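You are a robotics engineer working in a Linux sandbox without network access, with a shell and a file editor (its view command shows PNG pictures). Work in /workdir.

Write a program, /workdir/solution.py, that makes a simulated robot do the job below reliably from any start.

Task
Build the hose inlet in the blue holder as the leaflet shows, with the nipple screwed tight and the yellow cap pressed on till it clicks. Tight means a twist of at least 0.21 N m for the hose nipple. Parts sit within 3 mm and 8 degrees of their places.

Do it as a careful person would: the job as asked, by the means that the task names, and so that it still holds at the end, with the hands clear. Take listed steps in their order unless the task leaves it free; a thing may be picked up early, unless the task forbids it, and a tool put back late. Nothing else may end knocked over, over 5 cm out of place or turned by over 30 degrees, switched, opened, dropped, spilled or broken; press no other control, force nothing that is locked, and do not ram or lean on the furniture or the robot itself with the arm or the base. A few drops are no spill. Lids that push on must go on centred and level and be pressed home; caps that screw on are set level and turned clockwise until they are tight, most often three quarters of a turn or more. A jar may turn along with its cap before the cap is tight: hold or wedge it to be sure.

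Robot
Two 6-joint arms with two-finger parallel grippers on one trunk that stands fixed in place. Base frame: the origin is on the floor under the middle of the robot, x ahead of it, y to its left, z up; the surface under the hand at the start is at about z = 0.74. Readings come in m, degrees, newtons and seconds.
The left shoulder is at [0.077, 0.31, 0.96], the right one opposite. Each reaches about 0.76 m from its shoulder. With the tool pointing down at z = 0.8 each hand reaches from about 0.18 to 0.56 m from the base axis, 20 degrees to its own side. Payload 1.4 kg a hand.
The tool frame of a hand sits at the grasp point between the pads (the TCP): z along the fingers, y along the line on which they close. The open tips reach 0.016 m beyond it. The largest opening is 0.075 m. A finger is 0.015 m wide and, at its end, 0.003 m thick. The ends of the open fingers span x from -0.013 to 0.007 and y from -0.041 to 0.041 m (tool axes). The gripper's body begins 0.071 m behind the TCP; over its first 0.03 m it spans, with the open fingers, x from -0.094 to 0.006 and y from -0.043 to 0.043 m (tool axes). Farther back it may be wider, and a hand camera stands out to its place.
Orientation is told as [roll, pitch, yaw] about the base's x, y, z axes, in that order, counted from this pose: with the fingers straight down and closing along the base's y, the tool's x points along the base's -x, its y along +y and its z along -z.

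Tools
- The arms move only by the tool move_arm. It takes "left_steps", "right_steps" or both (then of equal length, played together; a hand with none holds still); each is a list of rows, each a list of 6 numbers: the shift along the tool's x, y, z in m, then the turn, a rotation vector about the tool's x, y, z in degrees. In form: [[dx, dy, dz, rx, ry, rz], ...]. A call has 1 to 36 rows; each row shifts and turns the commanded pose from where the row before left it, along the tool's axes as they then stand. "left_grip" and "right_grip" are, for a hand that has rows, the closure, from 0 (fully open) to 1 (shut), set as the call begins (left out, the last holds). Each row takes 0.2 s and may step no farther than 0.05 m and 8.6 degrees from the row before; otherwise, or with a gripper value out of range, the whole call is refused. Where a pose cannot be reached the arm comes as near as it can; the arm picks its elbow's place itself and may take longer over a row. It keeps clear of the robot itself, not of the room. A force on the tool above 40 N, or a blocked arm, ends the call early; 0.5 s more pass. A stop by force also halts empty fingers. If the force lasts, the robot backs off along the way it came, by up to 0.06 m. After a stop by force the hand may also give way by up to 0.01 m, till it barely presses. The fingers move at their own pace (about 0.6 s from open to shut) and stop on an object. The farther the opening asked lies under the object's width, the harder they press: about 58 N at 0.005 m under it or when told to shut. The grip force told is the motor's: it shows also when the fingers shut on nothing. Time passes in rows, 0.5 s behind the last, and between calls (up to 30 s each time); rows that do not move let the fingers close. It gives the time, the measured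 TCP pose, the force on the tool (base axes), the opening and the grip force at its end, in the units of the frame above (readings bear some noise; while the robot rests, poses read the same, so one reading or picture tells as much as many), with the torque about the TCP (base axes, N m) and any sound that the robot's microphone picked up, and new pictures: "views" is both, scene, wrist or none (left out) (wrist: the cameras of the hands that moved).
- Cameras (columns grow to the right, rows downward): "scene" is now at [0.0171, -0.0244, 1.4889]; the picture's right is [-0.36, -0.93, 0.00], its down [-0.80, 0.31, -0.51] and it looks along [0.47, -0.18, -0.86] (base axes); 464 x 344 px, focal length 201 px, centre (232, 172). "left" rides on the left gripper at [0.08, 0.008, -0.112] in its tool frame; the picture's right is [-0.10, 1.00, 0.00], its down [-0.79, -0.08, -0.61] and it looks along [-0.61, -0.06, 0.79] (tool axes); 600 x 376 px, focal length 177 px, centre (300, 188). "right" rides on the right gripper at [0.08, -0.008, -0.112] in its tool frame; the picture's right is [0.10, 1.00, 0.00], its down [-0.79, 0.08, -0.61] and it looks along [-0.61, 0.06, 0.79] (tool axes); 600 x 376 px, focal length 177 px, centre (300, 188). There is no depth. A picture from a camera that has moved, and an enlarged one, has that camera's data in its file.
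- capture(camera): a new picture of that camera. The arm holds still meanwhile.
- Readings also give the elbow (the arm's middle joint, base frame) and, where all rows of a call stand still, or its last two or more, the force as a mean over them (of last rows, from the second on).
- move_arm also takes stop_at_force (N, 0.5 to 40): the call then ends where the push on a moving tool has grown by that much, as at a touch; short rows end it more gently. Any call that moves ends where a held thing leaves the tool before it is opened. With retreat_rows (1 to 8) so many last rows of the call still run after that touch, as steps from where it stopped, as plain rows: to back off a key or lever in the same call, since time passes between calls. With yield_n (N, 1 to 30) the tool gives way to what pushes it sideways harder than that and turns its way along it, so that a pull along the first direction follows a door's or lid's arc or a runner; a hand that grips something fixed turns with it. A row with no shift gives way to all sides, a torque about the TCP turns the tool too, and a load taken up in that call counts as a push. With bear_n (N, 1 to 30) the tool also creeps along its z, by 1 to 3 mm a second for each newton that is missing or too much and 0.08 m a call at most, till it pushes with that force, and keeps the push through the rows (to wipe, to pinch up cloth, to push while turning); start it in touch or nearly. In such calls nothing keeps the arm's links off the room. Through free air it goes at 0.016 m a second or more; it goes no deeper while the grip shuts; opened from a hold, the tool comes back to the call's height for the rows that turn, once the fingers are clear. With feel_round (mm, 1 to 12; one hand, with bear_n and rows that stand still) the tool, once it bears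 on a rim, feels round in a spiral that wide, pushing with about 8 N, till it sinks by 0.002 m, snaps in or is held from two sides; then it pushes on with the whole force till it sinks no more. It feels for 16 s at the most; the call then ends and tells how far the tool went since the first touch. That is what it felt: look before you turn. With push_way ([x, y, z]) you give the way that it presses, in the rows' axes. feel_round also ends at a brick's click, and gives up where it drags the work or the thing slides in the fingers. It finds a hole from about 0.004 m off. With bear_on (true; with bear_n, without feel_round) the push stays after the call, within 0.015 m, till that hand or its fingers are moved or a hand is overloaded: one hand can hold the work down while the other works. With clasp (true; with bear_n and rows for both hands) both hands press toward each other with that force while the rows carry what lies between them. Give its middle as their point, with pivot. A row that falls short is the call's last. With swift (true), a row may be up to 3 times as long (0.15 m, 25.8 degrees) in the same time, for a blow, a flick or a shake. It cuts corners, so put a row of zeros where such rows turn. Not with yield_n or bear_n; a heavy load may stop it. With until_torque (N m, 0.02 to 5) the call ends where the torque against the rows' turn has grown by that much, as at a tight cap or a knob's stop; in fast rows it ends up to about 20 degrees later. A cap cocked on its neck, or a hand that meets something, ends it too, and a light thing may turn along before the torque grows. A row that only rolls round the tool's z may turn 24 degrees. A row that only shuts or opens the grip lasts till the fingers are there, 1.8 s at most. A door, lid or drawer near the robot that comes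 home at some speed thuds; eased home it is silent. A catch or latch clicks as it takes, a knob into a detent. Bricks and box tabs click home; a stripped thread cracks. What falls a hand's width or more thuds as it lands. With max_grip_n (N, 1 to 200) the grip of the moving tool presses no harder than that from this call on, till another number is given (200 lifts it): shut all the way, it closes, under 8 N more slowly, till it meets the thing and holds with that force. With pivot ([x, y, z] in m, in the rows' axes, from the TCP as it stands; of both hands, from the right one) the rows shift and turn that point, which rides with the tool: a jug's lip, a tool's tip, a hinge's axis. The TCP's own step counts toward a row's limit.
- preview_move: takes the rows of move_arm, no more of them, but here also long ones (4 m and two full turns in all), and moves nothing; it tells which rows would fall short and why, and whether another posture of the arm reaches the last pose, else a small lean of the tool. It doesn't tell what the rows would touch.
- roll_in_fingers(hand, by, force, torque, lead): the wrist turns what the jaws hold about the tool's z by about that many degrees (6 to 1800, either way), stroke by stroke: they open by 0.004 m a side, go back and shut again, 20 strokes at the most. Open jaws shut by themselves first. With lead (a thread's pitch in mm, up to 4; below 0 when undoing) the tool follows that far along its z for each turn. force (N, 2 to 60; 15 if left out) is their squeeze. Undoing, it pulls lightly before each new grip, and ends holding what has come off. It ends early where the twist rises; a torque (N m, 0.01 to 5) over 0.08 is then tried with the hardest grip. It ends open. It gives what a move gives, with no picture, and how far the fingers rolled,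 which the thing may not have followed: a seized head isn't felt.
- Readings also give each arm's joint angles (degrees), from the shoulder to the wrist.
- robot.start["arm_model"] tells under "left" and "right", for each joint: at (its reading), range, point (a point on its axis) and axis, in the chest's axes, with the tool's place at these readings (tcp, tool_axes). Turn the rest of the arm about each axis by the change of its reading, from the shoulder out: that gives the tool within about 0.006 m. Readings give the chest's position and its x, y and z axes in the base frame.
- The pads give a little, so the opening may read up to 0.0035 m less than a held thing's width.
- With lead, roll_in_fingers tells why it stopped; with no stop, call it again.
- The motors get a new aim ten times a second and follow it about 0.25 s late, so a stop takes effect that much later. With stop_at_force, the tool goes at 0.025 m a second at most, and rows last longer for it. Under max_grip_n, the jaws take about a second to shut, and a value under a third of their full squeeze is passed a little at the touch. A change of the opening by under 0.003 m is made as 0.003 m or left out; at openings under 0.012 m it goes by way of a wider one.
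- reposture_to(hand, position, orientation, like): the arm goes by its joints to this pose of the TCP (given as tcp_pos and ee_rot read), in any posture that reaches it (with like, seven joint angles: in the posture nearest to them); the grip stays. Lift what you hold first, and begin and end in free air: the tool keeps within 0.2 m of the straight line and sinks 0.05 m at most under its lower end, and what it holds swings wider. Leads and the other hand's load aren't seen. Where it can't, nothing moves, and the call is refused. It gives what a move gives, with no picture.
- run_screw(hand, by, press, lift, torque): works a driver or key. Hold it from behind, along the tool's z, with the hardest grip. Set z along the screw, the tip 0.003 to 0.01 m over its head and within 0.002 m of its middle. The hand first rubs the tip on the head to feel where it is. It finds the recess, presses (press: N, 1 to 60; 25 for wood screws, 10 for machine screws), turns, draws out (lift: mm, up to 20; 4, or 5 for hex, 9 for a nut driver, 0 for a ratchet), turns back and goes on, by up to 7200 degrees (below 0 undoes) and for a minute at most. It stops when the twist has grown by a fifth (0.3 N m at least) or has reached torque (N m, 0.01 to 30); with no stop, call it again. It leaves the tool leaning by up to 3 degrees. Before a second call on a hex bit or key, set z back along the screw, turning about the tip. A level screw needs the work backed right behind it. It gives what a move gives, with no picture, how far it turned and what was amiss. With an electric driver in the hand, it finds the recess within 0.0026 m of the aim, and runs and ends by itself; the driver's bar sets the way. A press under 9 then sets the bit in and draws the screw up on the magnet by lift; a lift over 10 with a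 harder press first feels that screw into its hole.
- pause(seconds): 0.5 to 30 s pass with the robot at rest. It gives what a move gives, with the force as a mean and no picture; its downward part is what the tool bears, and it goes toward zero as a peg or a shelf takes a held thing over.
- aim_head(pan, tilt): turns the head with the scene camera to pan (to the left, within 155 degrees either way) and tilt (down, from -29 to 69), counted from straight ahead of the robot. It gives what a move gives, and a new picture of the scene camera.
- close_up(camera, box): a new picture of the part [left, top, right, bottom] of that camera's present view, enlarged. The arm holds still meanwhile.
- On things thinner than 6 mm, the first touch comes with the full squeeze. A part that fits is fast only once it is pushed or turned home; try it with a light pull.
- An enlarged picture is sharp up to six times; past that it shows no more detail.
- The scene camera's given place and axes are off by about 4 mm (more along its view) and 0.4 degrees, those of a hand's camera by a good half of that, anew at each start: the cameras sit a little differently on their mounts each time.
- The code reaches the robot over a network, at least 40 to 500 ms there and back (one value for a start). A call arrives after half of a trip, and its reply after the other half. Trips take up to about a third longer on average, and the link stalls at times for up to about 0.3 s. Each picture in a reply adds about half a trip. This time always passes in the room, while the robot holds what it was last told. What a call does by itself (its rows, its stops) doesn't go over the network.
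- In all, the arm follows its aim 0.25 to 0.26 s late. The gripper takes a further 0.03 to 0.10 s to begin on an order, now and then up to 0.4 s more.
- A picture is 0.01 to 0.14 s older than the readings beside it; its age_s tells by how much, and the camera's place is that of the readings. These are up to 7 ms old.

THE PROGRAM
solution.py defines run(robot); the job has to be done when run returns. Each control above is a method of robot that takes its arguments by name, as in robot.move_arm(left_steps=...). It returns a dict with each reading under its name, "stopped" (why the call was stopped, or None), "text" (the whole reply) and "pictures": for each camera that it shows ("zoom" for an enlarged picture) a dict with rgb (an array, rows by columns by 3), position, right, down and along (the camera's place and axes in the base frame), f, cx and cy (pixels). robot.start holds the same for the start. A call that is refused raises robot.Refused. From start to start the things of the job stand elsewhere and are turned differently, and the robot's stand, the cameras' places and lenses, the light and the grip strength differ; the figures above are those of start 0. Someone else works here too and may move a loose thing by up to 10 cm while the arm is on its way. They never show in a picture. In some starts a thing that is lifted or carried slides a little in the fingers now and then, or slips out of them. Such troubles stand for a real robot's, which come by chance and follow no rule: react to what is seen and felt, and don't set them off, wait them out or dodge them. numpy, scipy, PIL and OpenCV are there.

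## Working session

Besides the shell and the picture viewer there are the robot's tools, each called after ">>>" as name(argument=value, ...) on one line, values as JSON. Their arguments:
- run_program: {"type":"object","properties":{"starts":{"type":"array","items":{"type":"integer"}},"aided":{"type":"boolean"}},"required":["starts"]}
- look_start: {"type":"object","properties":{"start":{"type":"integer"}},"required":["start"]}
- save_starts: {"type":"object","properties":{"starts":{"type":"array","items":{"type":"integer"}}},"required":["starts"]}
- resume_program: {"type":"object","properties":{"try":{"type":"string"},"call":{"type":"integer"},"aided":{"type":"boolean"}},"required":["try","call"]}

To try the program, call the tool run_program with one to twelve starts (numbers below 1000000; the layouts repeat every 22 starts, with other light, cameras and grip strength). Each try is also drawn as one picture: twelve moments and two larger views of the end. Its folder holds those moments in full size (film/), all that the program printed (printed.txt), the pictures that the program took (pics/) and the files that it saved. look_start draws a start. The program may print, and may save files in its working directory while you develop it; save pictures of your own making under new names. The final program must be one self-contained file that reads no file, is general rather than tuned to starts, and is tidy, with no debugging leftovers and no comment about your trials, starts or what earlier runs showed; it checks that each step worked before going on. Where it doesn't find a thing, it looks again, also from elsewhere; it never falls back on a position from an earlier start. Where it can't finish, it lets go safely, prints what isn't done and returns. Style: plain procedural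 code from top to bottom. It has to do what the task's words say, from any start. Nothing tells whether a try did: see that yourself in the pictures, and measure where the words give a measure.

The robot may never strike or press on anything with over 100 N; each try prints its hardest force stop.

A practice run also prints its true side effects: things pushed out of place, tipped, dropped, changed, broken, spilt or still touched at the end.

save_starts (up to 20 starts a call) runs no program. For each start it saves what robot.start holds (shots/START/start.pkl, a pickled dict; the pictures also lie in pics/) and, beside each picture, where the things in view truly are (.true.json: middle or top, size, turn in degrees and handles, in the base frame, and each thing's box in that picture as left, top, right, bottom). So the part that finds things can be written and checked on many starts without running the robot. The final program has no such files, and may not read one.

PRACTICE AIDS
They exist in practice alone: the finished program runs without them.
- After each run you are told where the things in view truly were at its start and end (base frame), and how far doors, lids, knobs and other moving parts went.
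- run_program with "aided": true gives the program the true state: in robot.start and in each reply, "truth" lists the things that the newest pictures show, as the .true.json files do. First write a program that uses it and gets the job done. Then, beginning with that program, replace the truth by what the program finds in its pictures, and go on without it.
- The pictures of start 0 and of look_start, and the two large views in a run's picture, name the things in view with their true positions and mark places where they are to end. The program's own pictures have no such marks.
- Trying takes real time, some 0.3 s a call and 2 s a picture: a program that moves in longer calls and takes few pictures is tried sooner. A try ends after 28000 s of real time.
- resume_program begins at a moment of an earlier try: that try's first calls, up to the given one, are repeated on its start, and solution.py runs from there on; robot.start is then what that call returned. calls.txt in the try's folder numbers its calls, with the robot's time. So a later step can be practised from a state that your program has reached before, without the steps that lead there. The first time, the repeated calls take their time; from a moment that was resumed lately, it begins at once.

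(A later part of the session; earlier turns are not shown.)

```bash
cd /workdir; ls; wc -l src/*.py dev/*.py; cat dev/mk.sh; cat src/10_geometry.py src/20_kinematics.py src/30_shapes.py
```

```text
dev
mont.py
pics
runs
shots
solution.py
src
src_v1
start0
    85 src/10_geometry.py
    48 src/20_kinematics.py
   109 src/30_shapes.py
   202 src/40_vision.py
   181 src/50_calibration.py
   125 src/55_finding.py
    57 src/58_clearance.py
   182 src/60_motion.py
   149 src/70_planning.py
   217 src/75_handling.py
   313 src/80_assembly.py
   146 src/85_fastening.py
    35 src/90_main.py
    46 dev/base.py
    30 dev/common.py
    43 dev/exp1.py
    28 dev/exp10.py
    28 dev/exp11.py
    16 dev/exp12.py
    19 dev/exp13.py
    13 dev/exp14.py
    24 dev/exp15.py
    11 dev/exp2.py
    13 dev/exp3.py
    38 dev/exp4.py
    11 dev/exp5.py
    23 dev/exp6.py
    25 dev/exp7.py
    20 dev/exp8.py
    29 dev/exp9.py
    36 dev/fake.py
    35 dev/fit_finger.py
    48 dev/fit_holder.py
    37 dev/fit_holder2.py
    61 dev/fit_parts.py
    53 dev/ident.py
    40 dev/ident2.py
   293 dev/k.py
    76 dev/kin.py
    15 dev/lag.py
    15 dev/mkmosaic.py
    14 dev/plantest.py
    10 dev/see.py
     8 dev/show.py
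  1912 dev/sol.py
    20 dev/stiff.py
    63 dev/tools.py
   171 dev/vis.py
     4 dev/wrap.py
  5177 total
cd /workdir; cat src/*.py dev/tools.py > dev/sol.py; cat src/*.py dev/tools.py ${1:-dev/wrap.py} > solution.py; python -m pyflakes solution.py 2>/dev/null | head
"""Builds the hose inlet: elbow, strainer, gasket, nipple and cap, in the leaflet's order.

The bolted-down holder serves as a calibration target for both arms and all cameras. Parts are
located by fitting their outlines to enlarged pictures. Poses are 4 x 4 matrices in metres;
angles are in degrees, and the dimensions of the parts in millimetres.
"""
import cv2
import numpy as np
from numpy.linalg import inv, norm
from scipy.spatial import ConvexHull
from scipy.spatial.transform import Rotation

TABLE = 0.74
X, Y, Z = np.eye(3)
S = {}


class Trouble(Exception):
    """A step did not work."""


class Slip(Trouble):
    """A part has left the fingers."""


# ---------------------------------------------------------------- poses

def shift(x=0.0, y=0.0, z=0.0):
    pose = np.eye(4)
    pose[:3, 3] = x, y, z
    return pose


def turn(axis, degrees):
    """Rotation about a unit axis; an array of angles gives an array of poses."""
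    angle = np.radians(degrees)[..., None, None]
    cross = np.cross(np.eye(3), axis)
    pose = np.zeros(angle.shape[:-2] + (4, 4))
    pose[..., :3, :3] = np.eye(3) + np.sin(angle) * cross + (1 - np.cos(angle)) * cross @ cross
    pose[..., 3, 3] = 1
    return pose


def carry(pose, points):
    return np.asarray(points, float) @ np.swapaxes(pose[..., :3, :3], -1, -2) + (
        pose[:3, 3] if pose.ndim == 2 else pose[..., None, :3, 3])


def nudged(pose, change):
    """The pose shifted by change[:3] and turned about its own origin by change[3:] (radians)."""
    moved = shift(*(pose[:3, 3] + change[:3]))
    moved[:3, :3] = cv2.Rodrigues(np.asarray(change[3:], float))[0] @ pose[:3, :3]
    return moved


def offset(pose, origin):
    """The change that nudges origin to pose."""
    rotation = Rotation.from_matrix(pose[:3, :3] @ origin[:3, :3].T)
    return np.r_[pose[:3, 3] - origin[:3, 3], rotation.as_rotvec()]


def spread(millimetres, degrees):
    return np.r_[np.ones(3) * millimetres / 1000, np.radians(np.ones(3) * degrees)]


def heading(vector):
    return np.degrees(np.arctan2(vector[..., 1], vector[..., 0]))


def angle_between(a, b):
    return np.degrees(np.arccos(np.clip(a @ b / norm(a) / norm(b), -1, 1)))


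def wrapped(degrees, period=360):
    return (degrees + period / 2) % period - period / 2


DOWN = turn(Y, 180)


def hand_pose(position, yaw, tilt=0.0):
    """Fingers down, then tilted so that they point away from the hand's camera."""
    return shift(*position) @ turn(Z, yaw) @ turn(Y, -tilt) @ DOWN


# ---------------------------------------------------------------- arm geometry

SIDE = {'left': 1.0, 'right': -1.0}
LOWEST = np.array([-110.0, -25.0, 24.0, -80.0, 8.0, -118.0])
HIGHEST = np.array([110.0, 105.0, 160.0, 88.0, 172.0, 118.0])
UPPER_ARM, FOREARM, FOREARM_BEND, WRIST = 0.264, 0.2523, 13.75, 0.0738
WRIST_TO_TCP = np.array([0.044, 0.0, 0.1664])


def shoulder(hand):
    return np.array([0.06, 0.3 * SIDE[hand], 0.96])


def tool_pose(hand, q):
    s = SIDE[hand]
    q = np.moveaxis(q, -1, 0)
    return (shift(*shoulder(hand)) @ turn(Z, -s * q[0]) @ shift(0.02) @ turn(Y, q[1])
            @ shift(z=UPPER_ARM) @ turn(Y, q[2] - FOREARM_BEND) @ shift(z=FOREARM)
            @ turn(Y, q[3] + FOREARM_BEND) @ shift(z=WRIST) @ turn(X, s * (90 - q[4]))
            @ turn(Z, -s * q[5]) @ shift(*WRIST_TO_TCP))


def joints_for(hand, pose):
    """Joint angles for one pose or many; a pose out of reach gives the stretched arm."""
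    s = SIDE[hand]
    wrist = pose[..., :3, 3] - pose[..., :3, :3] @ WRIST_TO_TCP - shoulder(hand)
    azimuth = heading(wrist)
    local = turn(Z, -azimuth) @ pose
    pitch = np.arctan2(local[..., 0, 2], local[..., 2, 2]) % (2 * np.pi)
    lean = -np.degrees(np.arcsin(np.clip(local[..., 1, 2], -1, 1)))
    roll = heading((turn(X, -lean) @ turn(Y, -np.degrees(pitch)) @ local)[..., :3, 0])
    out = np.hypot(wrist[..., 0], wrist[..., 1]) - 0.02 - WRIST * np.sin(pitch)
    up = wrist[..., 2] - WRIST * np.cos(pitch)
    cosine = (out ** 2 + up ** 2 - UPPER_ARM ** 2 - FOREARM ** 2) / (2 * UPPER_ARM * FOREARM)
    bend = np.arccos(np.clip(cosine, -1, 1))
    lift = np.arctan2(out, up) - np.arctan2(FOREARM * np.sin(bend), UPPER_ARM + FOREARM * np.cos(bend))
    lift, bend, pitch = np.degrees(lift), np.degrees(bend) + FOREARM_BEND, np.degrees(pitch)
    return np.stack([-s * azimuth, lift, bend, pitch - lift - bend, 90 - s * lean, -s * roll], -1)


def leeway(hand, pose):
    """Degrees left to the nearest joint limit, with 2.5 mm of spare reach as one; below zero: out of reach."""
    q = read_joints(hand, pose)
    reach, most = ((UPPER_ARM + FOREARM) * np.cos(np.radians(bend - FOREARM_BEND) / 2)
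                   for bend in (q[..., 2], LOWEST[2]))
    return np.minimum(np.minimum(q - LOWEST, HIGHEST - q).min(-1), (most - reach) / 0.0025)


# ---------------------------------------------------------------- shapes
# A solid is convex and given by its corners. A shape is a list of patches:
# (colour, solids whose common outline shows that colour, solids that may hide it).
# A part's frame lies in the middle of its foot, with z up as the part sits in the inlet.

def turned(*profile, sides=36):
    angles = np.radians(np.arange(sides) * 360 / sides + 30)
    return np.vstack([np.c_[r * np.cos(angles), r * np.sin(angles), np.full(sides, z)]
                      for r, z in profile]) / 1000


def block(x, y, z, bevel=0.0):
    low, high = np.array([x, y, z], float).T
    signs = np.array([[i, j, k] for i in (-1, 1) for j in (-1, 1) for k in (-1, 1)])
    halves = [(high - low) / 2 - bevel * (1 - axis) for axis in np.eye(3)[:3 if bevel else 1]]
    return np.vstack([(low + high) / 2 + signs * half for half in halves]) / 1000


def finger_solids(gap):
    """Both fingers in the tool's frame."""
    solids = []
    for side in (-1, 1):
        rings = [np.array([[x, side * (y + 500 * gap), z] for x, y in (
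            (front, inner), (front, outer), (back, inner), (back, inner + 1.5))]) / 1000
            for z, back, front, inner, outer in FINGER]
        solids += [np.vstack(pair) for pair in zip(rings, rings[1:])]
    return solids


# Sections of a finger: z, x of its back and its front, y of its inner and its outer face.
FINGER = np.array([(14.7, -4.1, 5.9, 0.0, 2.78), (10.7, -10.0, 5.9, 0.05, 3.57),
                   (-11.55, -28.6, 5.75, 0.66, 7.61), (-26.3, -42.0, 6.1, 1.76, 13.32),
                   (-51.3, -61.2, 6.0, 2.06, 23.95), (-71.0, -90.0, 6.0, 2.5, 27.0)])
GRIPPER_BODY = block((-94, 8), (-55, 55), (-110, -64))

NEST = block((-20.63, 20.63), (-20.63, 20.63), (8, 32.08))
BOLT_PLACES = [np.array([x, y, 0]) / 1000 for x in (-46, 46) for y in (-29, 29)]
BOLTS = [turned((4.6, 8.9), (4.6, 12.3), sides=6) + place for place in BOLT_PLACES]
ALONG_OUTLET = shift(z=0.013) @ turn(Y, 90)

SOLIDS = {
    'holder': [block((-54.91, 54.91), (-37.84, 37.84), (0, 8))] + BOLTS
    + [carry(turn(Z, side), block((14, 20.63), (-20.63, 20.63), (8, 32.08))) for side in (0, 90, 180, 270)],
    'leaflet': [np.array([[x, y, z] for x in (-210, 210) for y, z in ((0, 0), (150, 265), (193, 0))]) / 1000],
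    'board': [block((-82.5, 82.5), (-28, 28), (0, 10), 1), turned((6.5, 10), (6.5, 20))]
    + [turned((13.5, 10), (13.5, 14.5)) + [x, 0, 0] for x in (-0.055, 0.055)],
    'elbow': [block((-13, 13), (-13, 13), (0, 24), 1.5), turned((12.48, 23), (12.48, 41.05), (11.53, 42)),
              carry(ALONG_OUTLET, turned((9.17, 12), (9.17, 22))),
              carry(ALONG_OUTLET, turned((9.1, 21.6), (10.07, 22.6), (10.07, 37.4)))],
    'strainer': [turned((5.6, 0), (6.2, 1.2), (6.2, 12.7)), turned((9, 12.7), (9, 13.7))],
    'gasket': [turned((9, 0), (9, 2.4))],
    'nipple': [turned((7.65, 0), (9.57, 1.9), (9.57, 11)),
               np.vstack([turned((15, 11.7), (15, 20.8), sides=6), turned((12.95, 10.5), (12.95, 22), sides=24)]),
               turned((6.33, 21), (6.33, 46.5), (5.2, 52))],
    'cap': [turned((10.9, 0), (10.9, 2.1)), turned((9.58, 2.1), (9.36, 20), (8.35, 21))]}

SHAPES = {
    'holder': [('grey', [block((-54.91, 54.91), (-37.84, 37.84), (4.76, 8), 1.53)], [NEST] + BOLTS),
               ('blue', [NEST], []),
               ('light', [block((-22.15, 22.15), (-34.63, -23.37), (8.35, 8.36))], [NEST])]
    + [('light', [turned((6.02, 8.89), sides=24) + place], [NEST, bolt]) for place, bolt in zip(BOLT_PLACES, BOLTS)],
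    'leaflet': [('white', [SOLIDS['leaflet'][0][[0, 1, 3, 4]]], [])],
    'board': [('white', SOLIDS['board'][:1], [])],
    'elbow': [('yellow', SOLIDS['elbow'], [])],
    'strainer': [('grey', SOLIDS['strainer'], []), ('dark', [turned((5.27, 13.7))], []),
                 ('any', [turned((9, 13.7))], [])],
    'gasket': [('red', SOLIDS['gasket'], [])],
    'nipple': [('yellow', SOLIDS['nipple'], [])],
    'cap': [('yellow', SOLIDS['cap'], [])]}

# The ways in which a thing can rest on a level surface; the first is upright.
LEANS = {'board': [np.eye(4)],
         'elbow': [np.eye(4), turn(X, 90), turn(X, -90), turn(Y, -90), turn(Y, 180)],
         'strainer': [np.eye(4), turn(Y, 180), turn(Y, 76.5)],
         'gasket': [np.eye(4)],
         'nipple': [np.eye(4), turn(Y, 90), turn(Y, 104)],
         'cap': [np.eye(4), turn(Y, 180), turn(Y, 94.5)]}


def tumbled(name):
    """The leans of a part that has come to rest against something."""
    if name == 'elbow':
        return [turn(Y, tilt) @ turn(Z, roll) for tilt in range(18, 180, 18)
                for roll in np.linspace(0, 360, int(18 * np.sin(np.radians(tilt))) + 1, endpoint=False)]
    return [turn(Y, tilt) for tilt in range(15, 91 if name == 'gasket' else 180, 15)]


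def middle(name):
    corners = np.vstack(SOLIDS[name])
    return (corners.min(0) + corners.max(0)) / 2


def solids_at(name, pose):
    return [carry(pose, solid) for solid in SOLIDS[name]]


def resting(name, lean, place, yaws):
    """Poses of a thing that rests in that way with its middle above the place."""
    x, y, _ = carry(lean, middle(name))
    return shift(*place) @ turn(Z, yaws) @ shift(-x, -y, -np.vstack(solids_at(name, lean))[:, 2].min()) @ lean


def yaws_of(name, lean, step=15):
    """The turns about the vertical that can be told apart."""
    if name in ('elbow', 'board') or abs(lean[2, 2]) < 0.999:
        return np.arange(0, 180 if name == 'board' else 360, step)
    return np.arange(0, 60 if name == 'nipple' else 1, step)
```

```bash
cd /workdir; cat src/40_vision.py src/50_calibration.py
```

```text
# ---------------------------------------------------------------- fitting outlines to pictures

# How far, in pixels, edges are looked for in the successive rounds of a fit.
WIDE, MEDIUM, NARROW = (24, 16, 10, 6, 4, 3), (12, 8, 5, 3, 3), (5, 4, 3, 3)


def pixels(view, points):
    """Pixel places of points given in the camera's frame."""
    return np.array([view['cx'], view['cy']]) + view['f'] * points[..., :2] / np.maximum(points[..., 2:], 1e-3)


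def project(view, points):
    return pixels(view, carry(inv(view['eye']), points))


def on_plane(view, uv, height):
    flat = (np.asarray(uv, float) - [view['cx'], view['cy']]) / view['f']
    rays = np.concatenate([flat, np.ones_like(flat[..., :1])], -1) @ view['eye'][:3, :3].T
    origin = view['eye'][:3, 3]
    return origin + rays * (height - origin[2]) / np.minimum(rays[..., 2:], -1e-3)


def tone(colour, rgb):
    """How much the pixels look like that colour rather than like its surroundings."""
    r, g, b = np.moveaxis(np.log(rgb + np.float32(10)), -1, 0)
    if colour == 'yellow':
        return np.clip(r - b, -0.3, 0.7)
    if colour == 'blue':
        return 1.5 * np.clip(b - (r + g) / 2, 0.15, 0.8)
    if colour == 'red':
        return np.clip(np.minimum(r - g, r - 2 * g + b), 0.0, 0.7)
    if colour == 'grey':
        return -1.5 * np.clip(g - r, 0.0, 0.5)
    if colour == 'white':
        return np.minimum(r, b)
    if colour == 'black':
        return -np.clip(g - r, 0.1, 0.5) - 0.5 * g
    if colour == 'dark':
        return -0.7 * np.maximum(r, np.maximum(g, b))
    return 0.23 * (r + g + b)


def hull(uv):
    corners = cv2.convexHull(uv.astype(np.float32), returnPoints=False).ravel()
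    sides = np.roll(uv[corners], -1, 0) - uv[corners]
    lengths = np.maximum(norm(sides, axis=1), 1e-9)
    return corners, lengths, np.c_[sides[:, 1], -sides[:, 0]] / lengths[:, None]


def bounds(uv):
    """The half planes that enclose the points, as rows (normal, distance)."""
    corners, lengths, normals = hull(uv)
    return np.c_[normals, -(uv[corners] * normals).sum(1)][lengths > 0.05]


def beyond(planes, uv):
    return (uv @ planes[:, :2].T + planes[:, 2]).max(1) if len(planes) else np.full(len(uv), np.inf)


def faces_away(view, solids, pose):
    """A flat patch shows only from above."""
    heights = solids[0][:, 2]
    return np.ptp(heights) < 1e-4 and carry(inv(pose), view['eye'][:3, 3])[2] < heights[0] + 0.015


def outline(view, shape, pose, covers):
    """For each patch, points along its visible outline: (colour, points, pixels, normals)."""
    size = np.array(view['rgb'].shape[1::-1])
    to_eye = inv(view['eye']) @ pose
    covers = [bounds(project(view, solid)) for solid in covers]
    for colour, solids, fronts in shape:
        if faces_away(view, solids, pose):
            continue
        flats = [pixels(view, carry(to_eye, solid)) for solid in solids]
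        own = [bounds(uv) for uv in flats]
        hiding = covers + [bounds(pixels(view, carry(to_eye, solid))) for solid in fronts]
        for solid, uv, planes in zip(solids, flats, own):
            corners, lengths, normals = hull(uv)
            ends = np.cumsum(lengths)
            along = np.arange(1.0, min(ends[-1], 4000), np.clip(ends[-1] / 80, 2, 4))
            side = np.searchsorted(ends, along)
            back = ((ends[side] - along) / lengths[side])[:, None]
            points = solid[corners[side]] * back + solid[np.roll(corners, -1)[side]] * (1 - back)
            places, normals = pixels(view, carry(to_eye, points)), normals[side]
            keep = ((places > 3) & (places < size - 3)).all(1)
            for other in own:
                if other is not planes:
                    keep &= beyond(other, places + 1.5 * normals) > 1
            for other in hiding:
                keep &= beyond(other, places) > 3
            if keep.any():
                yield colour, points[keep], places[keep], normals[keep]


def find_edges(image, colour, places, normals, reach):
    """Along each normal: where the colour ends, to a fraction of a pixel, and how clearly."""
    steps = np.arange(-reach - 4, reach + 5, dtype=float)
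    profile = 0
    for aside in (-1.3, 0, 1.3):
        line = places + aside * normals[:, ::-1] * [-1, 1] - 0.5
        line = (line[:, None] + steps[:, None] * normals[:, None]).astype(np.float32)
        profile = profile + cv2.remap(image, line, None, cv2.INTER_LINEAR, borderMode=cv2.BORDER_REPLICATE) / 3
    level = np.log(profile + 10) if colour == 'any' else tone(colour, profile)
    drop = (level[:, 2:-6] + level[:, 3:-5] - level[:, 5:-3] - level[:, 6:-2]) / 2
    if colour == 'any':
        drop = np.minimum(abs(drop).max(2), 0.3)
    best = np.argmax(drop * (1 - 0.4 * (steps[4:-4] / reach) ** 2), 1)
    rows = np.arange(len(places))
    window = profile[rows[:, None], best[:, None] + np.arange(1, 8)]
    contrast = window[:, -2:].mean(1) - window[:, :2].mean(1)
    slope = np.maximum(np.einsum('ijk,ik->ij', np.diff(window, axis=1), contrast), 0) ** 2 + 1e-9
    distance = steps[4:-4][best] + slope @ np.arange(-2.5, 3) / slope.sum(1)
    return distance, np.clip((drop[rows, best] - 0.08) / 0.15, 0, 1)


def doubt_about(pose, millimetres, degrees, frame=None):
    """The covariance of a pose that may be shifted along and turned about the axes of a frame."""
    frame = shift(*pose[:3, 3]) if frame is None else frame
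    axes = frame[:3, :3]
    root = np.block([[axes, np.cross(axes.T, pose[:3, 3] - frame[:3, 3]).T], [np.zeros((3, 3)), axes]])
    root = root * spread(np.array(millimetres), np.array(degrees))
    return root @ root.T


def fit(view, shape, guess, doubt, covers=(), reaches=MEDIUM):
    """Fits the shape's pose to the picture's edges. doubt is the guess's covariance.

    Returns the pose, the share of the outline that lies on edges, and the information matrix.
    """
    image = view['rgb'].astype(np.float32)
    to_eye = inv(view['eye'])
    prior = inv(doubt)
    pose = guess
    for reach in reaches:
        found = [(points, places, normals, *find_edges(image, colour, places, normals, reach))
                 for colour, points, places, normals in outline(view, shape, pose, covers)]
        if sum(len(patch[0]) for patch in found) < 12:
            return guess, 0.0, prior
        points, places, normals, distance, clear = map(np.concatenate, zip(*found))
        edge = (places * normals).sum(1) + distance
        for scale in (reach / 2, reach / 3, reach / 5):
            placed = carry(pose, points)
            seen = carry(to_eye, placed)
            miss = edge - (pixels(view, seen) * normals).sum(1)
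            slope = np.c_[normals, -(normals * seen[:, :2]).sum(1) / seen[:, 2]]
            slope = slope * view['f'] / seen[:, 2:] @ to_eye[:3, :3]
            slope = np.c_[slope, np.cross(placed - pose[:3, 3], slope)]
            weight = clear / (1 + (miss / scale) ** 2) ** 2 / (2 * scale) ** 2
            information = slope.T @ (slope * weight[:, None])
            pull = slope.T @ (weight * miss) - prior @ offset(pose, guess)
            pose = nudged(pose, np.linalg.solve(information + prior, pull))
    return pose, float(np.mean(clear * (abs(miss) < 1.5))), information


def paint(size, flats):
    picture = np.zeros(size, np.uint8)
    for uv in flats:
        corners = cv2.convexHull(np.clip(uv - 0.5, -3000, 3000).astype(np.float32))
        cv2.fillConvexPoly(picture, np.round(corners * 8).astype(np.int32), 1, shift=3)
    return picture


def colour_mask(view, colour, covers):
    """1 where the picture has the colour, 0 where it has not, and between them where it is covered."""
    low, high = {'yellow': (0.1, 0.45), 'blue': (0.45, 0.8), 'red': (0.2, 0.4), 'grey': (-0.55, -0.3),
                 'white': (0.6, 0.9), 'dark': (0.5, 0.8)}[colour]
    level = tone(colour, view['rgb'])
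    if colour in ('white', 'dark'):
        level -= np.median(level[tone('grey', view['rgb']) <= np.percentile(tone('grey', view['rgb']), 20)])
    mask = np.clip((level - low) / (high - low), 0, 1)
    return np.where(paint(mask.shape, [project(view, solid) for solid in covers]), np.float32(0.4), mask)


def match(view, mask, solids, poses, radius, level=True):
    """Slides the silhouette of each pose over the mask by up to radius, keeping its height or its distance.

    Returns (score, pose) pairs, best first; 1 means all of that colour inside and none around.
    """
    corners = np.vstack(solids)
    depth = carry(inv(view['eye']) @ poses[0], corners.mean(0))[2]
    scale = min(1.0, 45 * depth / (view['f'] * norm(np.ptp(corners, axis=0))))
    mask = cv2.resize(mask, None, fx=scale, fy=scale, interpolation=cv2.INTER_AREA)
    slide, half = int(min(radius * view['f'] / depth, 600) * scale) + 1, 50
    results = []
    for pose in poses:
        centre = carry(pose, corners.mean(0))
        anchor = project(view, centre) * scale
        inside = paint((2 * half, 2 * half), [project(view, carry(pose, solid)) * scale - anchor + half
                                              for solid in solids])
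        around = cv2.dilate(inside, np.ones((7, 7), np.uint8)) - cv2.dilate(inside, np.ones((3, 3), np.uint8))
        kernel = (inside / max(inside.sum(), 1) - around / max(around.sum(), 1)).astype(np.float32)
        window = cv2.warpAffine(mask, np.c_[np.eye(2), half + slide - anchor], (2 * (half + slide),) * 2)
        _, score, _, place = cv2.minMaxLoc(cv2.matchTemplate(window, kernel, cv2.TM_CCORR))
        uv = (anchor + place - slide) / scale
        if level:
            move = on_plane(view, uv, centre[2]) - centre
        else:
            move = view['eye'][:3, :2] @ (uv - anchor / scale) * depth / view['f']
        results.append((score, shift(*move) @ pose))
    return sorted(results, key=lambda result: -result[0])


# ---------------------------------------------------------------- calibration
# One Kalman filter holds the holder's place, the error of each camera's mount, a shift of each
# arm and, for each joint, a fixed error and a small one (play) that changes when the joint moves.

SLOT = {'holder': slice(0, 3), 'scene': slice(3, 9),
        'left mount': slice(9, 15), 'left shift': slice(15, 18),
        'left fixed': slice(18, 24), 'left play': slice(24, 30),
        'right mount': slice(30, 36), 'right shift': slice(36, 39),
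        'right fixed': slice(39, 45), 'right play': slice(45, 51)}
STATES = 51
PLAY = np.array([0.13, 0.1, 0.12, 0.18, 0.18, 0.18])


def start_calibration(start):
    arm = np.r_[spread(2.5, 0.25), 0.003, 0.003, 0.003, 0.6, 0.6, 0.8, 3.0, 2.0, 2.0, PLAY]
    S['state'] = np.zeros(STATES)
    S['covariance'] = np.diag(np.r_[1.0, 1.0, 90.0, spread(5, 0.4), arm, arm] ** 2)
    S['read'], S['joints'], S['gap'], S['mount'], S['aim'] = {}, {}, {}, {}, {}
    note(start)
    for hand in SIDE:
        S['mount'][hand] = inv(S['read'][hand]) @ told_eye(start['pictures'][hand])
        S['aim'][hand] = S['read'][hand]
        # The joints' errors turn the hand far more than they shift it: the arm's shift makes up for them.
        q = joints_for(hand, hand_pose((0.35, 0.3 * SIDE[hand], 0.9), 0))
        coupling = np.eye(STATES)
        coupling[SLOT[hand + ' shift'], SLOT[hand + ' fixed']] = (
            tool_pose(hand, q) - tool_pose(hand, q + np.eye(6)))[:, :3, 3].T
        S['covariance'] = coupling @ S['covariance'] @ coupling.T


def note(reply):
    """Keeps the readings of a reply."""
    S['reply'] = reply
    for hand in SIDE:
        q = np.delete(reply[hand + '_joint angles'], 2)
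        kept = np.ones(STATES)
        kept[SLOT[hand + ' play']] = np.exp(-np.maximum(abs(q - S['joints'].get(hand, q)) - 0.1, 0) / 8)
        S['state'] *= kept
        S['covariance'] *= np.outer(kept, kept)
        play = SLOT[hand + ' play']
        S['covariance'][play, play] += np.diag(PLAY ** 2 * (1 - kept[play] ** 2))
        roll, pitch, yaw = reply[hand + '_ee_rot']
        S['read'][hand] = shift(*reply[hand + '_tcp_pos']) @ turn(Z, yaw) @ turn(Y, pitch) @ turn(X, roll) @ DOWN
        S['joints'][hand] = q
        S['gap'][hand] = reply[hand + '_finger_gap']
    return reply


def told_eye(picture):
    eye = shift(*picture['position'])
    eye[:3, :3] = Rotation.from_matrix(np.array([picture[k] for k in ('right', 'down', 'along')]).T).as_matrix()
    return eye


def joint_error(hand, state=None):
    state = S['state'] if state is None else state
    return state[SLOT[hand + ' fixed']] + state[SLOT[hand + ' play']]


def arm_shift(hand, state=None):
    return shift(*(S['state'] if state is None else state)[SLOT[hand + ' shift']])


def true_tool(hand, state=None):
    q = S['joints'][hand]
    moved = arm_shift(hand, state) @ tool_pose(hand, q + joint_error(hand, state))
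    return moved @ inv(tool_pose(hand, q)) @ S['read'][hand]


def read_joints(hand, pose):
    """What the motors read when the tool truly has this pose."""
    return joints_for(hand, inv(arm_shift(hand)) @ pose) - joint_error(hand)


def true_mount(hand, state=None):
    return nudged(S['mount'][hand], (S['state'] if state is None else state)[SLOT[hand + ' mount']])


def true_eye(camera, state=None):
    if camera == 'scene':
        return nudged(S['head'], (S['state'] if state is None else state)[SLOT['scene']])
    return true_tool(camera, state) @ true_mount(camera, state)


def holder_pose(state=None):
    x, y, yaw = (S['state'] if state is None else state)[SLOT['holder']]
    return shift(x, y, TABLE) @ turn(Z, yaw)


def learn(mismatch, information, floor):
    """Updates the filter so that mismatch(state), a measured pose against its model, vanishes."""
    noise = inv(information + 1e-3 * np.eye(6)) + np.diag(floor ** 2)
    before, covariance = S['state'], S['covariance']
    state = before
    for _ in range(2):
        miss = mismatch(state)
        slope = np.array([mismatch(state + 1e-5 * axis) - miss for axis in np.eye(STATES)]).T / 1e-5
        gain = covariance @ slope.T @ inv(slope @ covariance @ slope.T + noise)
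        state = before - gain @ (miss + slope @ (before - state))
    keep = np.eye(STATES) - gain @ slope
    S['state'], S['covariance'] = state, keep @ covariance @ keep.T + gain @ noise @ gain.T


# ---------------------------------------------------------------- looking

def look(camera, point, width):
    """An enlarged picture that shows about width metres around the point."""
    lens = dict(S['lens'][camera], eye=true_eye(camera))
    size = np.array(lens['rgb'].shape[1::-1])
    depth = max(carry(inv(lens['eye']), point)[2], 0.03)
    box = size * np.clip(lens['f'] * width / depth / size[1], 1 / 6, 1)
    corner = np.clip(project(lens, point) - box / 2, 0, size - box)
    reply = S['robot'].close_up(camera=camera, box=[int(round(v)) for v in np.r_[corner, corner + box]])
    view = dict(reply['pictures']['zoom'], camera=camera)
    if camera != 'scene':
        S['read'][camera] = told_eye(view) @ inv(S['mount'][camera])
    view['eye'] = true_eye(camera)
    return view


def hand_solids(hand, but=None):
    """What of the hand, and in it, may hide things from a camera."""
    solids = finger_solids(S['gap'][hand]) + [GRIPPER_BODY]
    if hand in S['held'] and S['held'][hand][0] != but:
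        name, pose = S['held'][hand]
        solids += solids_at(name, pose)
    return [carry(true_tool(hand), solid) for solid in solids]


def everything():
    """The poses of all things that are known and not in a hand."""
    built = {name: holder_pose() @ pose for name, pose in S['built'].items()}
    return {'holder': holder_pose(), **built, **S['things']}


def covers_for(view, name, pose, skip=()):
    """The solids that may hide a thing with this pose from the camera, or blur its outline."""
    covers = [] if view['camera'] == 'scene' else hand_solids(view['camera'], name)
    point, bottom = carry(pose, middle(name)), np.vstack(solids_at(name, pose))[:, 2].min()
    sight = (point - view['eye'][:3, 3]) * [1, 1, 0]
    for other, place in everything().items():
        alike = SHAPES[other][0][0] == SHAPES[name][0][0]
        for solid in solids_at(other, place) if other != name and other not in skip else []:
            in_front = (solid.mean(0) - point) @ sight < 0 and solid[:, 2].max() > bottom + 0.002
            if (alike or in_front) and carry(inv(view['eye']), solid)[:, 2].min() > 0.02:
                covers.append(solid)
    return covers


def sight_holder(camera, rough=False):
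    """Corrects the calibration by a picture of the holder; tells whether it was seen."""
    guess = holder_pose()
    view = look(camera, carry(guess, [0, 0, 0.015]), 0.17 if rough else 0.125)
    covers = [] if camera == 'scene' else hand_solids(camera)
    covers += [solid for name, pose in S['built'].items() for solid in solids_at(name, guess @ pose)]
    if rough:
        guess = match(view, colour_mask(view, 'blue', covers), [NEST], [guess], 0.05)[0][1]
    reaches = WIDE if rough else MEDIUM
    pose, quality, information = fit(view, SHAPES['holder'], guess, doubt_about(guess, 10, 5), covers, reaches)
    trace('holder', view, SHAPES['holder'], pose, covers, quality, offset(pose, holder_pose()))
    if quality < 0.6:
        return not rough and sight_holder(camera, rough=True)
    seen = inv(view['eye']) @ pose
    learn(lambda state: offset(true_eye(camera, state) @ seen, holder_pose(state)), information, spread(0.1, 0.06))
    return True


def sight_fingers(hand):
    """Finds where the hand's camera sits by the outline of the open fingers."""
    view = look(hand, carry(true_tool(hand), [0, 0, -0.008]), 0.1)
    view['eye'] = true_mount(hand)
    shape = [('black', finger_solids(S['gap'][hand]), [block((-95, 20), (-90, 90), (-120, -50))])]
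    pose, quality, information = fit(view, shape, np.eye(4), doubt_about(np.eye(4), 3, 0.3), (), WIDE)
    trace('fingers', view, shape, pose, (), quality, offset(pose, np.eye(4)))
    if quality < 0.7:
        return False
    seen = inv(view['eye']) @ pose
    learn(lambda state: offset(true_mount(hand, state) @ seen, np.eye(4)), information, spread(0.15, 0.15))
    return True
```

```bash
cd /workdir; cat src/55_finding.py src/58_clearance.py src/60_motion.py
```

```text
# ---------------------------------------------------------------- finding things

def on_bench(points):
    return (abs(points[..., 0] - 0.52) < 0.36) & (abs(points[..., 1] + 0.03) < 0.6)


def supports(view, name, uv):
    """The places on which a thing seen at this pixel may rest, the highest first."""
    tops = [('holder', 0.008, 0.055, 0.038), ('board', 0.01, 0.083, 0.028), ('holder', 0.02, 0.012, 0.012),
            ('holder', 0.032, 0.02, 0.02)]
    if name == 'gasket':
        tops.append(('board', 0.02, 0.005, 0.005))
    if 'elbow' in S['built']:
        tops.append(('holder', 0.1 if 'nipple' in S['built'] else 0.059, 0.012, 0.012))
    known = everything()
    places, bench = [], True
    for other, height, length, width in tops:
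        if other in known and name != 'board':
            x, y, _ = on_plane(view, uv, TABLE + height + min(middle(name)[2], 0.013))
            inset = ([length, width] - abs(carry(inv(known[other]), [x, y, TABLE])[:2])).min()
            bench &= inset < 0.012
            places = [(x, y, TABLE + height)] + places if inset > -0.002 else places
    x, y, _ = on_plane(view, uv, TABLE + min(middle(name)[2], 0.013))
    return places[:1 if view['camera'] == 'scene' else 3] + [(x, y, TABLE)] * int(bench)


def stands_level(name, pose):
    return abs(pose[2, :3] if name == 'elbow' else pose[2, 2:3]).max() > 0.999


def doubt_of(name, pose, height=3.0):
    """How far a resting thing may be from its guess; one that is not level may lean on something."""
    lean, more = (0.7, 0) if stands_level(name, pose) else (7, 1)
    return doubt_about(pose, (10, 10, height + more), (lean, lean, 12), shift(*carry(pose, middle(name))))


def find(view, name, leans):
    """Searches the whole picture for a thing at rest in one of these ways. Returns (quality, pose)."""
    size = np.array(view['rgb'].shape[1::-1])
    known = [solid for other, pose in everything().items() if other != name for solid in solids_at(other, pose)
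             if other == 'leaflet' or SHAPES[other][0][0] == SHAPES[name][0][0]]
    best = 0.0, None
    for colour, solids, _ in SHAPES[name][:2]:
        covers = known + ([] if view['camera'] == 'scene' else hand_solids(view['camera']))
        if colour == 'grey':
            covers = covers + [solid for other, pose in everything().items() if other != name
                               for solid in solids_at(other, pose)]
        covers = [solid for solid in covers if carry(inv(view['eye']), solid)[:, 2].min() > 0.02]
        mask = colour_mask(view, colour, covers)
        _, _, boxes, centres = cv2.connectedComponentsWithStats((mask > 0.5).astype(np.uint8))
        span = np.ptp(np.vstack(solids), axis=0)
        guesses = []
        for (_, _, width, height, area), uv in zip(boxes[1:], centres[1:]):
            point = on_plane(view, uv, TABLE + 0.01)
            pixel = carry(inv(view['eye']), point)[2] / view['f']
            if not on_bench(point) or not 0.12 < area * pixel ** 2 / (span[1] * span.max()) < 6:
                continue
            for place in supports(view, name, uv):
                poses = [pose for lean in leans for pose in resting(name, lean, place, yaws_of(name, lean))
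                         if not faces_away(view, solids, pose)]
                if poses:
                    guesses += match(view, mask, solids, poses, 0.008 + 0.3 * max(width, height) * pixel)[:8]
        for score, guess in sorted(guesses, key=lambda result: -result[0])[:10]:
            uv = project(view, np.vstack(solids_at(name, guess)))
            if score > 0.35 and uv.min() > 0 and (uv < size).all():
                hiding = covers_for(view, name, guess)
                reaches = NARROW if np.ptp(uv, axis=0).max() < 80 else MEDIUM
                pose, quality, _ = fit(view, SHAPES[name], guess, doubt_of(name, guess), hiding, reaches)
                best = max(best, (0.6 * quality + 0.4 * score, pose), key=lambda result: result[0])
    return best


def find_fixtures():
    """Turns the head to the bench and finds the leaflet and the holder."""
    for pan, tilt in ((-3, 58), (-20, 50), (15, 50)):
        picture = note(S['robot'].aim_head(pan=pan, tilt=tilt))['pictures']['scene']
        S['lens']['scene'], S['head'] = picture, told_eye(picture)
        view = look('scene', np.array([0.65, -0.05, 0.8]), 0.9)
        mask = colour_mask(view, 'white', [])
        place = 0.68, -0.05, TABLE
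        for radius in (0.3, 0.06):
            poses = shift(*place) @ turn(Z, np.arange(-125, -54, 5))
            score, pose = match(view, mask, SHAPES['leaflet'][0][1], poses, radius)[0]
            place = pose[:3, 3]
        doubt = doubt_about(pose, (20, 20, 1), (0.5, 0.5, 5))
        S['things']['leaflet'], quality, _ = fit(view, SHAPES['leaflet'], pose, doubt)
        trace('leaflet', view, SHAPES['leaflet'], S['things']['leaflet'], (), quality)
        mask = colour_mask(view, 'blue', solids_at('leaflet', S['things']['leaflet']))
        pose = match(view, mask, [NEST], [shift(0.5, -0.05, TABLE) @ turn(Z, -90)], 0.4)[0][1]
        S['state'][SLOT['holder']] = pose[0, 3], pose[1, 3], -90
        if score > 0.3 and sight_holder('scene', rough=True):
            return
    raise Trouble('the holder and the leaflet were not found')


def survey(names, width=0.2):
    """Looks for the things with the head's camera, first where they were last seen, then all over the bench.

    Returns the best guess at each of them as (quality, pose).
    """
    before = {name: S['things'].pop(name) for name in names if name in S['things']}
    last = [carry(pose, middle(name)) for name, pose in before.items()]
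    grid = [np.array([x, y, TABLE]) for x in (0.56, 0.38, 0.74, 0.22) for y in (-0.05, 0.19, -0.29, 0.43, -0.53)]
    grid.sort(key=lambda point: norm((point[:2] - [0.47, -0.05]) * [2, 1]))
    best = {name: (0.0, None) for name in names}
    seen = []
    for point in last + grid:
        wanted = [name for name in names if name not in S['things']]
        if not wanted:
            break
        if any(norm(point - other) < 0.07 for other in seen):
            continue
        seen.append(point)
        view = look('scene', point, width)
        for name in wanted:
            best[name] = max(best[name], find(view, name, LEANS[name]), key=lambda result: result[0])
            if best[name][0] > 0.72:
                S['things'][name] = best[name][1]
                trace(name, view, SHAPES[name], best[name][1], (), best[name][0])
    for name, (quality, pose) in best.items():
        if name not in S['things'] and (name in before or quality > 0.55):
            S['things'][name] = pose if quality > 0.55 else before[name]
    return best


# ---------------------------------------------------------------- keeping clear

FACES = {name: [np.unique(ConvexHull(solid).equations.round(5), axis=0) for solid in solids]
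         for name, solids in SOLIDS.items()}


def extent(name):
    return norm(np.vstack(SOLIDS[name]) - middle(name), axis=1).max()


def distance_to(name, pose, points, horizon=0.1):
    """About how far the points are from the thing; no more than the horizon is told."""
    local = carry(inv(pose), points)
    near = norm(local - middle(name), axis=-1) < extent(name) + horizon
    distance = np.full(near.shape, horizon)
    for faces in FACES[name]:
        distance[near] = np.minimum(distance[near], (local[near] @ faces[:, :3].T + faces[:, 3]).max(1))
    return distance


def finger_balls(gap):
    """Points on both fingers, each with a margin that grows toward the root: rows (x, y, z, radius)."""
    balls = []
    for z in (14.7, 10.7, 4, -4, -12, -23, -36, -51):
        back, front, inner, outer = (np.interp(-z, -FINGER[:, 0], column) for column in FINGER.T[1:])
        for x in np.linspace(back, front, int((front - back) / 11) + 2):
            thickness = np.interp(x, (back, front), (inner + 1.5, outer))
            balls += [(x, side * (500 * gap + y), z, (14.7 - z) / 15) for side in (-1, 1) for y in (inner, thickness)]
    return np.array(balls) / 1000


def hand_balls(gap):
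    rack = [(x, y * (500 * gap + 16), -75, 18) for x in (-84, -58, -32, -5) for y in (-1, 0, 1)]
    body = [(-44, 0, z, 38) for z in (-105, -140, -175)] + [(86, 0, -124, 30), (40, 0, -131, 16)]
    return np.vstack([finger_balls(gap), np.array(rack + body) / 1000])


def clearance(hand, poses, gap, skip=(), load=None):
    """For each tool pose: the room between hand or load and the things, and above the bench."""
    balls = hand_balls(gap)
    if load:
        balls = np.vstack([balls] + [np.r_[solid.mean(0), norm(solid - solid.mean(0), axis=1).max()]
                                     for solid in solids_at(*load)])
    roll = turn(Z, SIDE[hand] * joints_for(hand, poses)[:, 5])
    wrist = carry(poses @ shift(*-WRIST_TO_TCP) @ roll, [[-0.08, 0, 0], [0, 0, -WRIST]])
    points = np.concatenate([carry(poses, balls[:, :3]), wrist], 1)
    radii = np.r_[balls[:, 3], 0.048, 0.055]
    own_base = np.maximum(points[..., 0] - 0.25, points[..., 2] - TABLE - 0.06)
    mast = norm(points[..., :2], axis=-1) - 0.13
    room = np.minimum((np.minimum(own_base, mast) - radii).min(1), 0.04)
    for name, pose in everything().items():
        if name not in skip:
            margin = 0.01 * (name == 'leaflet')
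            room = np.minimum(room, (distance_to(name, pose, points) - radii - margin).min(1))
    return room, (points[..., 2] - radii).min(1) - TABLE


# ---------------------------------------------------------------- moving

def rows_through(poses):
    """The rows of move_arm that lead from each pose to the next."""
    steps = [inv(a) @ b for a, b in zip(poses, poses[1:])]
    return [np.r_[step[:3, 3], np.degrees(offset(step, np.eye(4))[3:])].tolist() for step in steps]


def straight(start, end, pace=0.012):
    change = offset(end, start)
    count = int(max(norm(change[:3]) / pace, np.degrees(norm(change[3:])) / 6)) + 1
    return [nudged(start, change * (k + 1) / count) for k in range(count)]


def by_joints(hand, start, end, pace=0.025):
    """Tool poses on the way from one set of joint angles to another."""
    count = 1
    while True:
        poses = tool_pose(hand, np.linspace(start, end, count + 1))
        steps = inv(poses[:-1]) @ poses[1:]
        cosines = (np.trace(steps[:, :3, :3], axis1=1, axis2=2) - 1) / 2
        if norm(steps[:, :3, 3], axis=1).max() < pace and cosines.min() > np.cos(np.radians(7)):
            return list(poses[1:])
        count += 1 + count // 8


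def halted(reply):
    return bool(reply['stopped']) or 'out of reach' in reply['text']


def play(hand, poses, **options):
    """Commands the poses (as the motors count them) in turn, and notices if a held part is lost."""
    while poses:
        batch, poses = poses[:36], poses[36:]
        try:
            reply = S['robot'].move_arm(**{hand + '_steps': rows_through([S['aim'][hand]] + batch)}, **options)
        except S['robot'].Refused as refusal:
            raise Trouble(str(refusal))
        S['aim'][hand] = batch[-1]
        if halted(note(reply)):
            S['aim'][hand] = S['read'][hand]
            break
    if hand in S['held'] and not holding(hand):
        name, pose = S['held'].pop(hand)
        S['last'][name] = carry(true_tool(hand) @ pose, middle(name))
        raise Slip('the ' + name + ' slipped from the fingers')
    return reply


def holding(hand):
    return -0.006 < S['gap'][hand] - S['width'] < 0.003


def as_read(hand, pose):
    return tool_pose(hand, read_joints(hand, pose))


def travel(hand, goal):
    """Takes the hand through the air to the goal, by a detour where things are in the way."""
    for _ in range(3):
        start = true_tool(hand)
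        best = -np.inf, None
        for up, back in ((0, 0), (0.03, 0), (0.06, 0.02), (0.03, 0.07), (0.1, 0.06), (0.06, 0.14), (0.15, 0.15)):
            stops = [shift(*(up * Z + back * carry(turn(Z, heading(pose[:3, 3] - shoulder(hand))), -X))) @ pose
                     for pose in (start, goal)]
            stops = np.array([start] + stops * bool(up) + [goal])
            joints = np.clip(read_joints(hand, stops), LOWEST + 1, HIGHEST - 1)
            path = np.array([pose for a, b in zip(joints, joints[1:]) for pose in by_joints(hand, a, b)])
            truly = arm_shift(hand) @ tool_pose(hand, joints_for(hand, path) + joint_error(hand))
            room = np.minimum(*clearance(hand, np.r_[[start], truly], S['gap'][hand], load=S['held'].get(hand)))
            spare = room.min() - min(0.018, room[0] - 0.002, room[-1] - 0.002)
            best = max(best, (spare, list(path)), key=lambda result: result[0])
            if spare >= 0:
                break
        if best[0] < -0.014:
            raise Trouble('there is no free way for the ' + hand + ' hand')
        reply = play(hand, straight(S['aim'][hand], best[1][0], 0.03) + best[1][1:])
        if not reply['stopped'] and norm(offset(goal, true_tool(hand))[:3]) < 0.02:
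            return
    raise Trouble('the ' + hand + ' hand does not get where it should')


def is_at(hand, goal, across, along):
    """Whether the tool is at the goal, within these tolerances sideways and in height."""
    miss = offset(goal, true_tool(hand))
    return norm(miss[:2]) < across and abs(miss[2]) < along and norm(miss[3:]) < max(0.02, 20 * across)


def settle(hand, goal, across, along, tries=20):
    """Works the tool onto the goal against the joints' friction; tells whether it got there."""
    first_lead = offset(S['aim'][hand], S['read'][hand])[:3]
    for _ in range(tries):
        if is_at(hand, goal, across, along):
            return True
        miss = offset(goal, true_tool(hand))
        if is_at(hand, goal, 0.001, 0.002) or norm(miss[3:]) < 0.02 and is_at(hand, goal, 0.002, 0.003):
            # The last bit is made with the wrist, whose joints stick least.
            aside = miss[:3] * [0.5, 0.5, 0]
            change = np.r_[aside + Z * 0.5 * miss[2] * (abs(miss[2]) > 0.7 * along), np.cross(aside, Z) / 0.2]
        else:
            change = miss * max(0.6, 1 - 0.0015 / norm(miss[:3]))
        reply = play(hand, straight(S['aim'][hand], nudged(S['aim'][hand], change), 0.005))
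        if halted(reply) or norm(offset(S['aim'][hand], S['read'][hand])[:3] - first_lead) > 0.012:
            break
    return is_at(hand, goal, across, along)


def rise(hand, height):
    """Lifts the tool straight up, as far as it reaches."""
    while leeway(hand, shift(z=height) @ true_tool(hand)) < 1 and height > 0.015:
        height -= 0.005
    start = true_tool(hand)
    settle(hand, shift(z=min(height, 0.008)) @ start, 0.003, 0.003, 2)
    settle(hand, shift(z=height) @ start, 0.004, 0.004, 1)


def set_gap(hand, gap, force=200):
    closure = float(np.clip(1 - gap / 0.075, 0, 1))
    return play(hand, [S['aim'][hand]], **{hand + '_grip': closure}, max_grip_n=force)


def parking(hand):
    return hand_pose((0.2, 0.55 * SIDE[hand], 0.97), 45 * SIDE[hand])


def park(but=None):
    for hand in SIDE:
        if hand != but and norm(offset(parking(hand), true_tool(hand))[:3]) > 0.05:
            travel(hand, parking(hand))


def viewpoint(hand, point, yaw, tilt, back, out=0.0):
    """A free tool pose that looks at the point, as near to the wanted one as the arm can reach."""
    azimuth = heading(point - shoulder(hand))
    poses = np.array([hand_pose(point, azimuth + yaw * (1 - more / 60), tilt + more) @ shift(out, 0, -back - farther)
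                      for farther in (0, 0.03, 0.07) for more in range(0, 45, 5)])
    usable = (leeway(hand, poses) > 4) & (np.minimum(*clearance(hand, poses, S['gap'][hand])) > 0.015)
    return poses[usable][0] if usable.any() else None


def overlook(point, elevation, distance, bearing=0):
    """Brings a hand's camera to look at the point from about that elevation and bearing.

    Returns the hand, or None if neither can do so.
    """
    hands = sorted(SIDE, key=lambda hand: norm(point - shoulder(hand)) + 0.2 * norm(point - true_tool(hand)[:3, 3]))
    for lower, farther in ((0, 0), (0, 0.04), (8, 0.02), (16, 0.04), (24, 0.08)):
        for hand in hands:
            azimuth = heading(point - shoulder(hand))
            mount = true_mount(hand)
            poses = np.array([turn(Z, azimuth) @ turn(Y, -pitch) @ turn(X, lean) @ DOWN @ turn(Z, roll)
                              for pitch in range(-10, 51, 10) for lean in (-25, 0, 25) for roll in range(-90, 91, 30)])
            sight = carry(turn(Z, azimuth + bearing) @ turn(Y, elevation - lower), -X) * (distance + farther)
            poses[:, :3, 3] = point + sight - poses[:, :3, :3] @ mount[:3, 3]
            seen = carry(inv(poses @ mount), [point])[:, 0]
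            slant = seen[:, :2] / np.maximum(seen[:, 2:], 1e-3)
            poses = poses[(abs(slant[:, 0]) < 0.9) & (abs(slant[:, 1] + 0.3) < 0.42) & (leeway(hand, poses) > 5)]
            if len(poses):
                room, height = clearance(hand, poses, S['gap'][hand])
                poses = poses[(room > 0.02) & (height > 0.06)]
            if len(poses):
                park(but=hand)
                travel(hand, poses[norm(joints_for(hand, poses) - S['joints'][hand], axis=1).argmin()])
                return hand
    return None


def calibrate(hand):
    """Looks at the holder from several postures, which tells the errors of the arm's joints."""
    sightings, fingers = 0, False
    for yaw, tilt, back, out in ((0, 15, 0.1, 0.06), (75, 20, 0.08, 0.04), (30, 35, 0.07, 0),
                                 (-75, 20, 0.08, 0.04), (-20, 0, 0.08, 0.09)):
        goal = viewpoint(hand, carry(holder_pose(), [0, 0, 0.02]), yaw, tilt, back, out)
        if goal is not None:
            travel(hand, goal)
            fingers = fingers or sight_fingers(hand)
            sightings += sight_holder(hand, rough=sightings < 2)
    park()
    if sightings < 3 or not fingers:
        raise Trouble('the ' + hand + ' arm could not be calibrated')
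```

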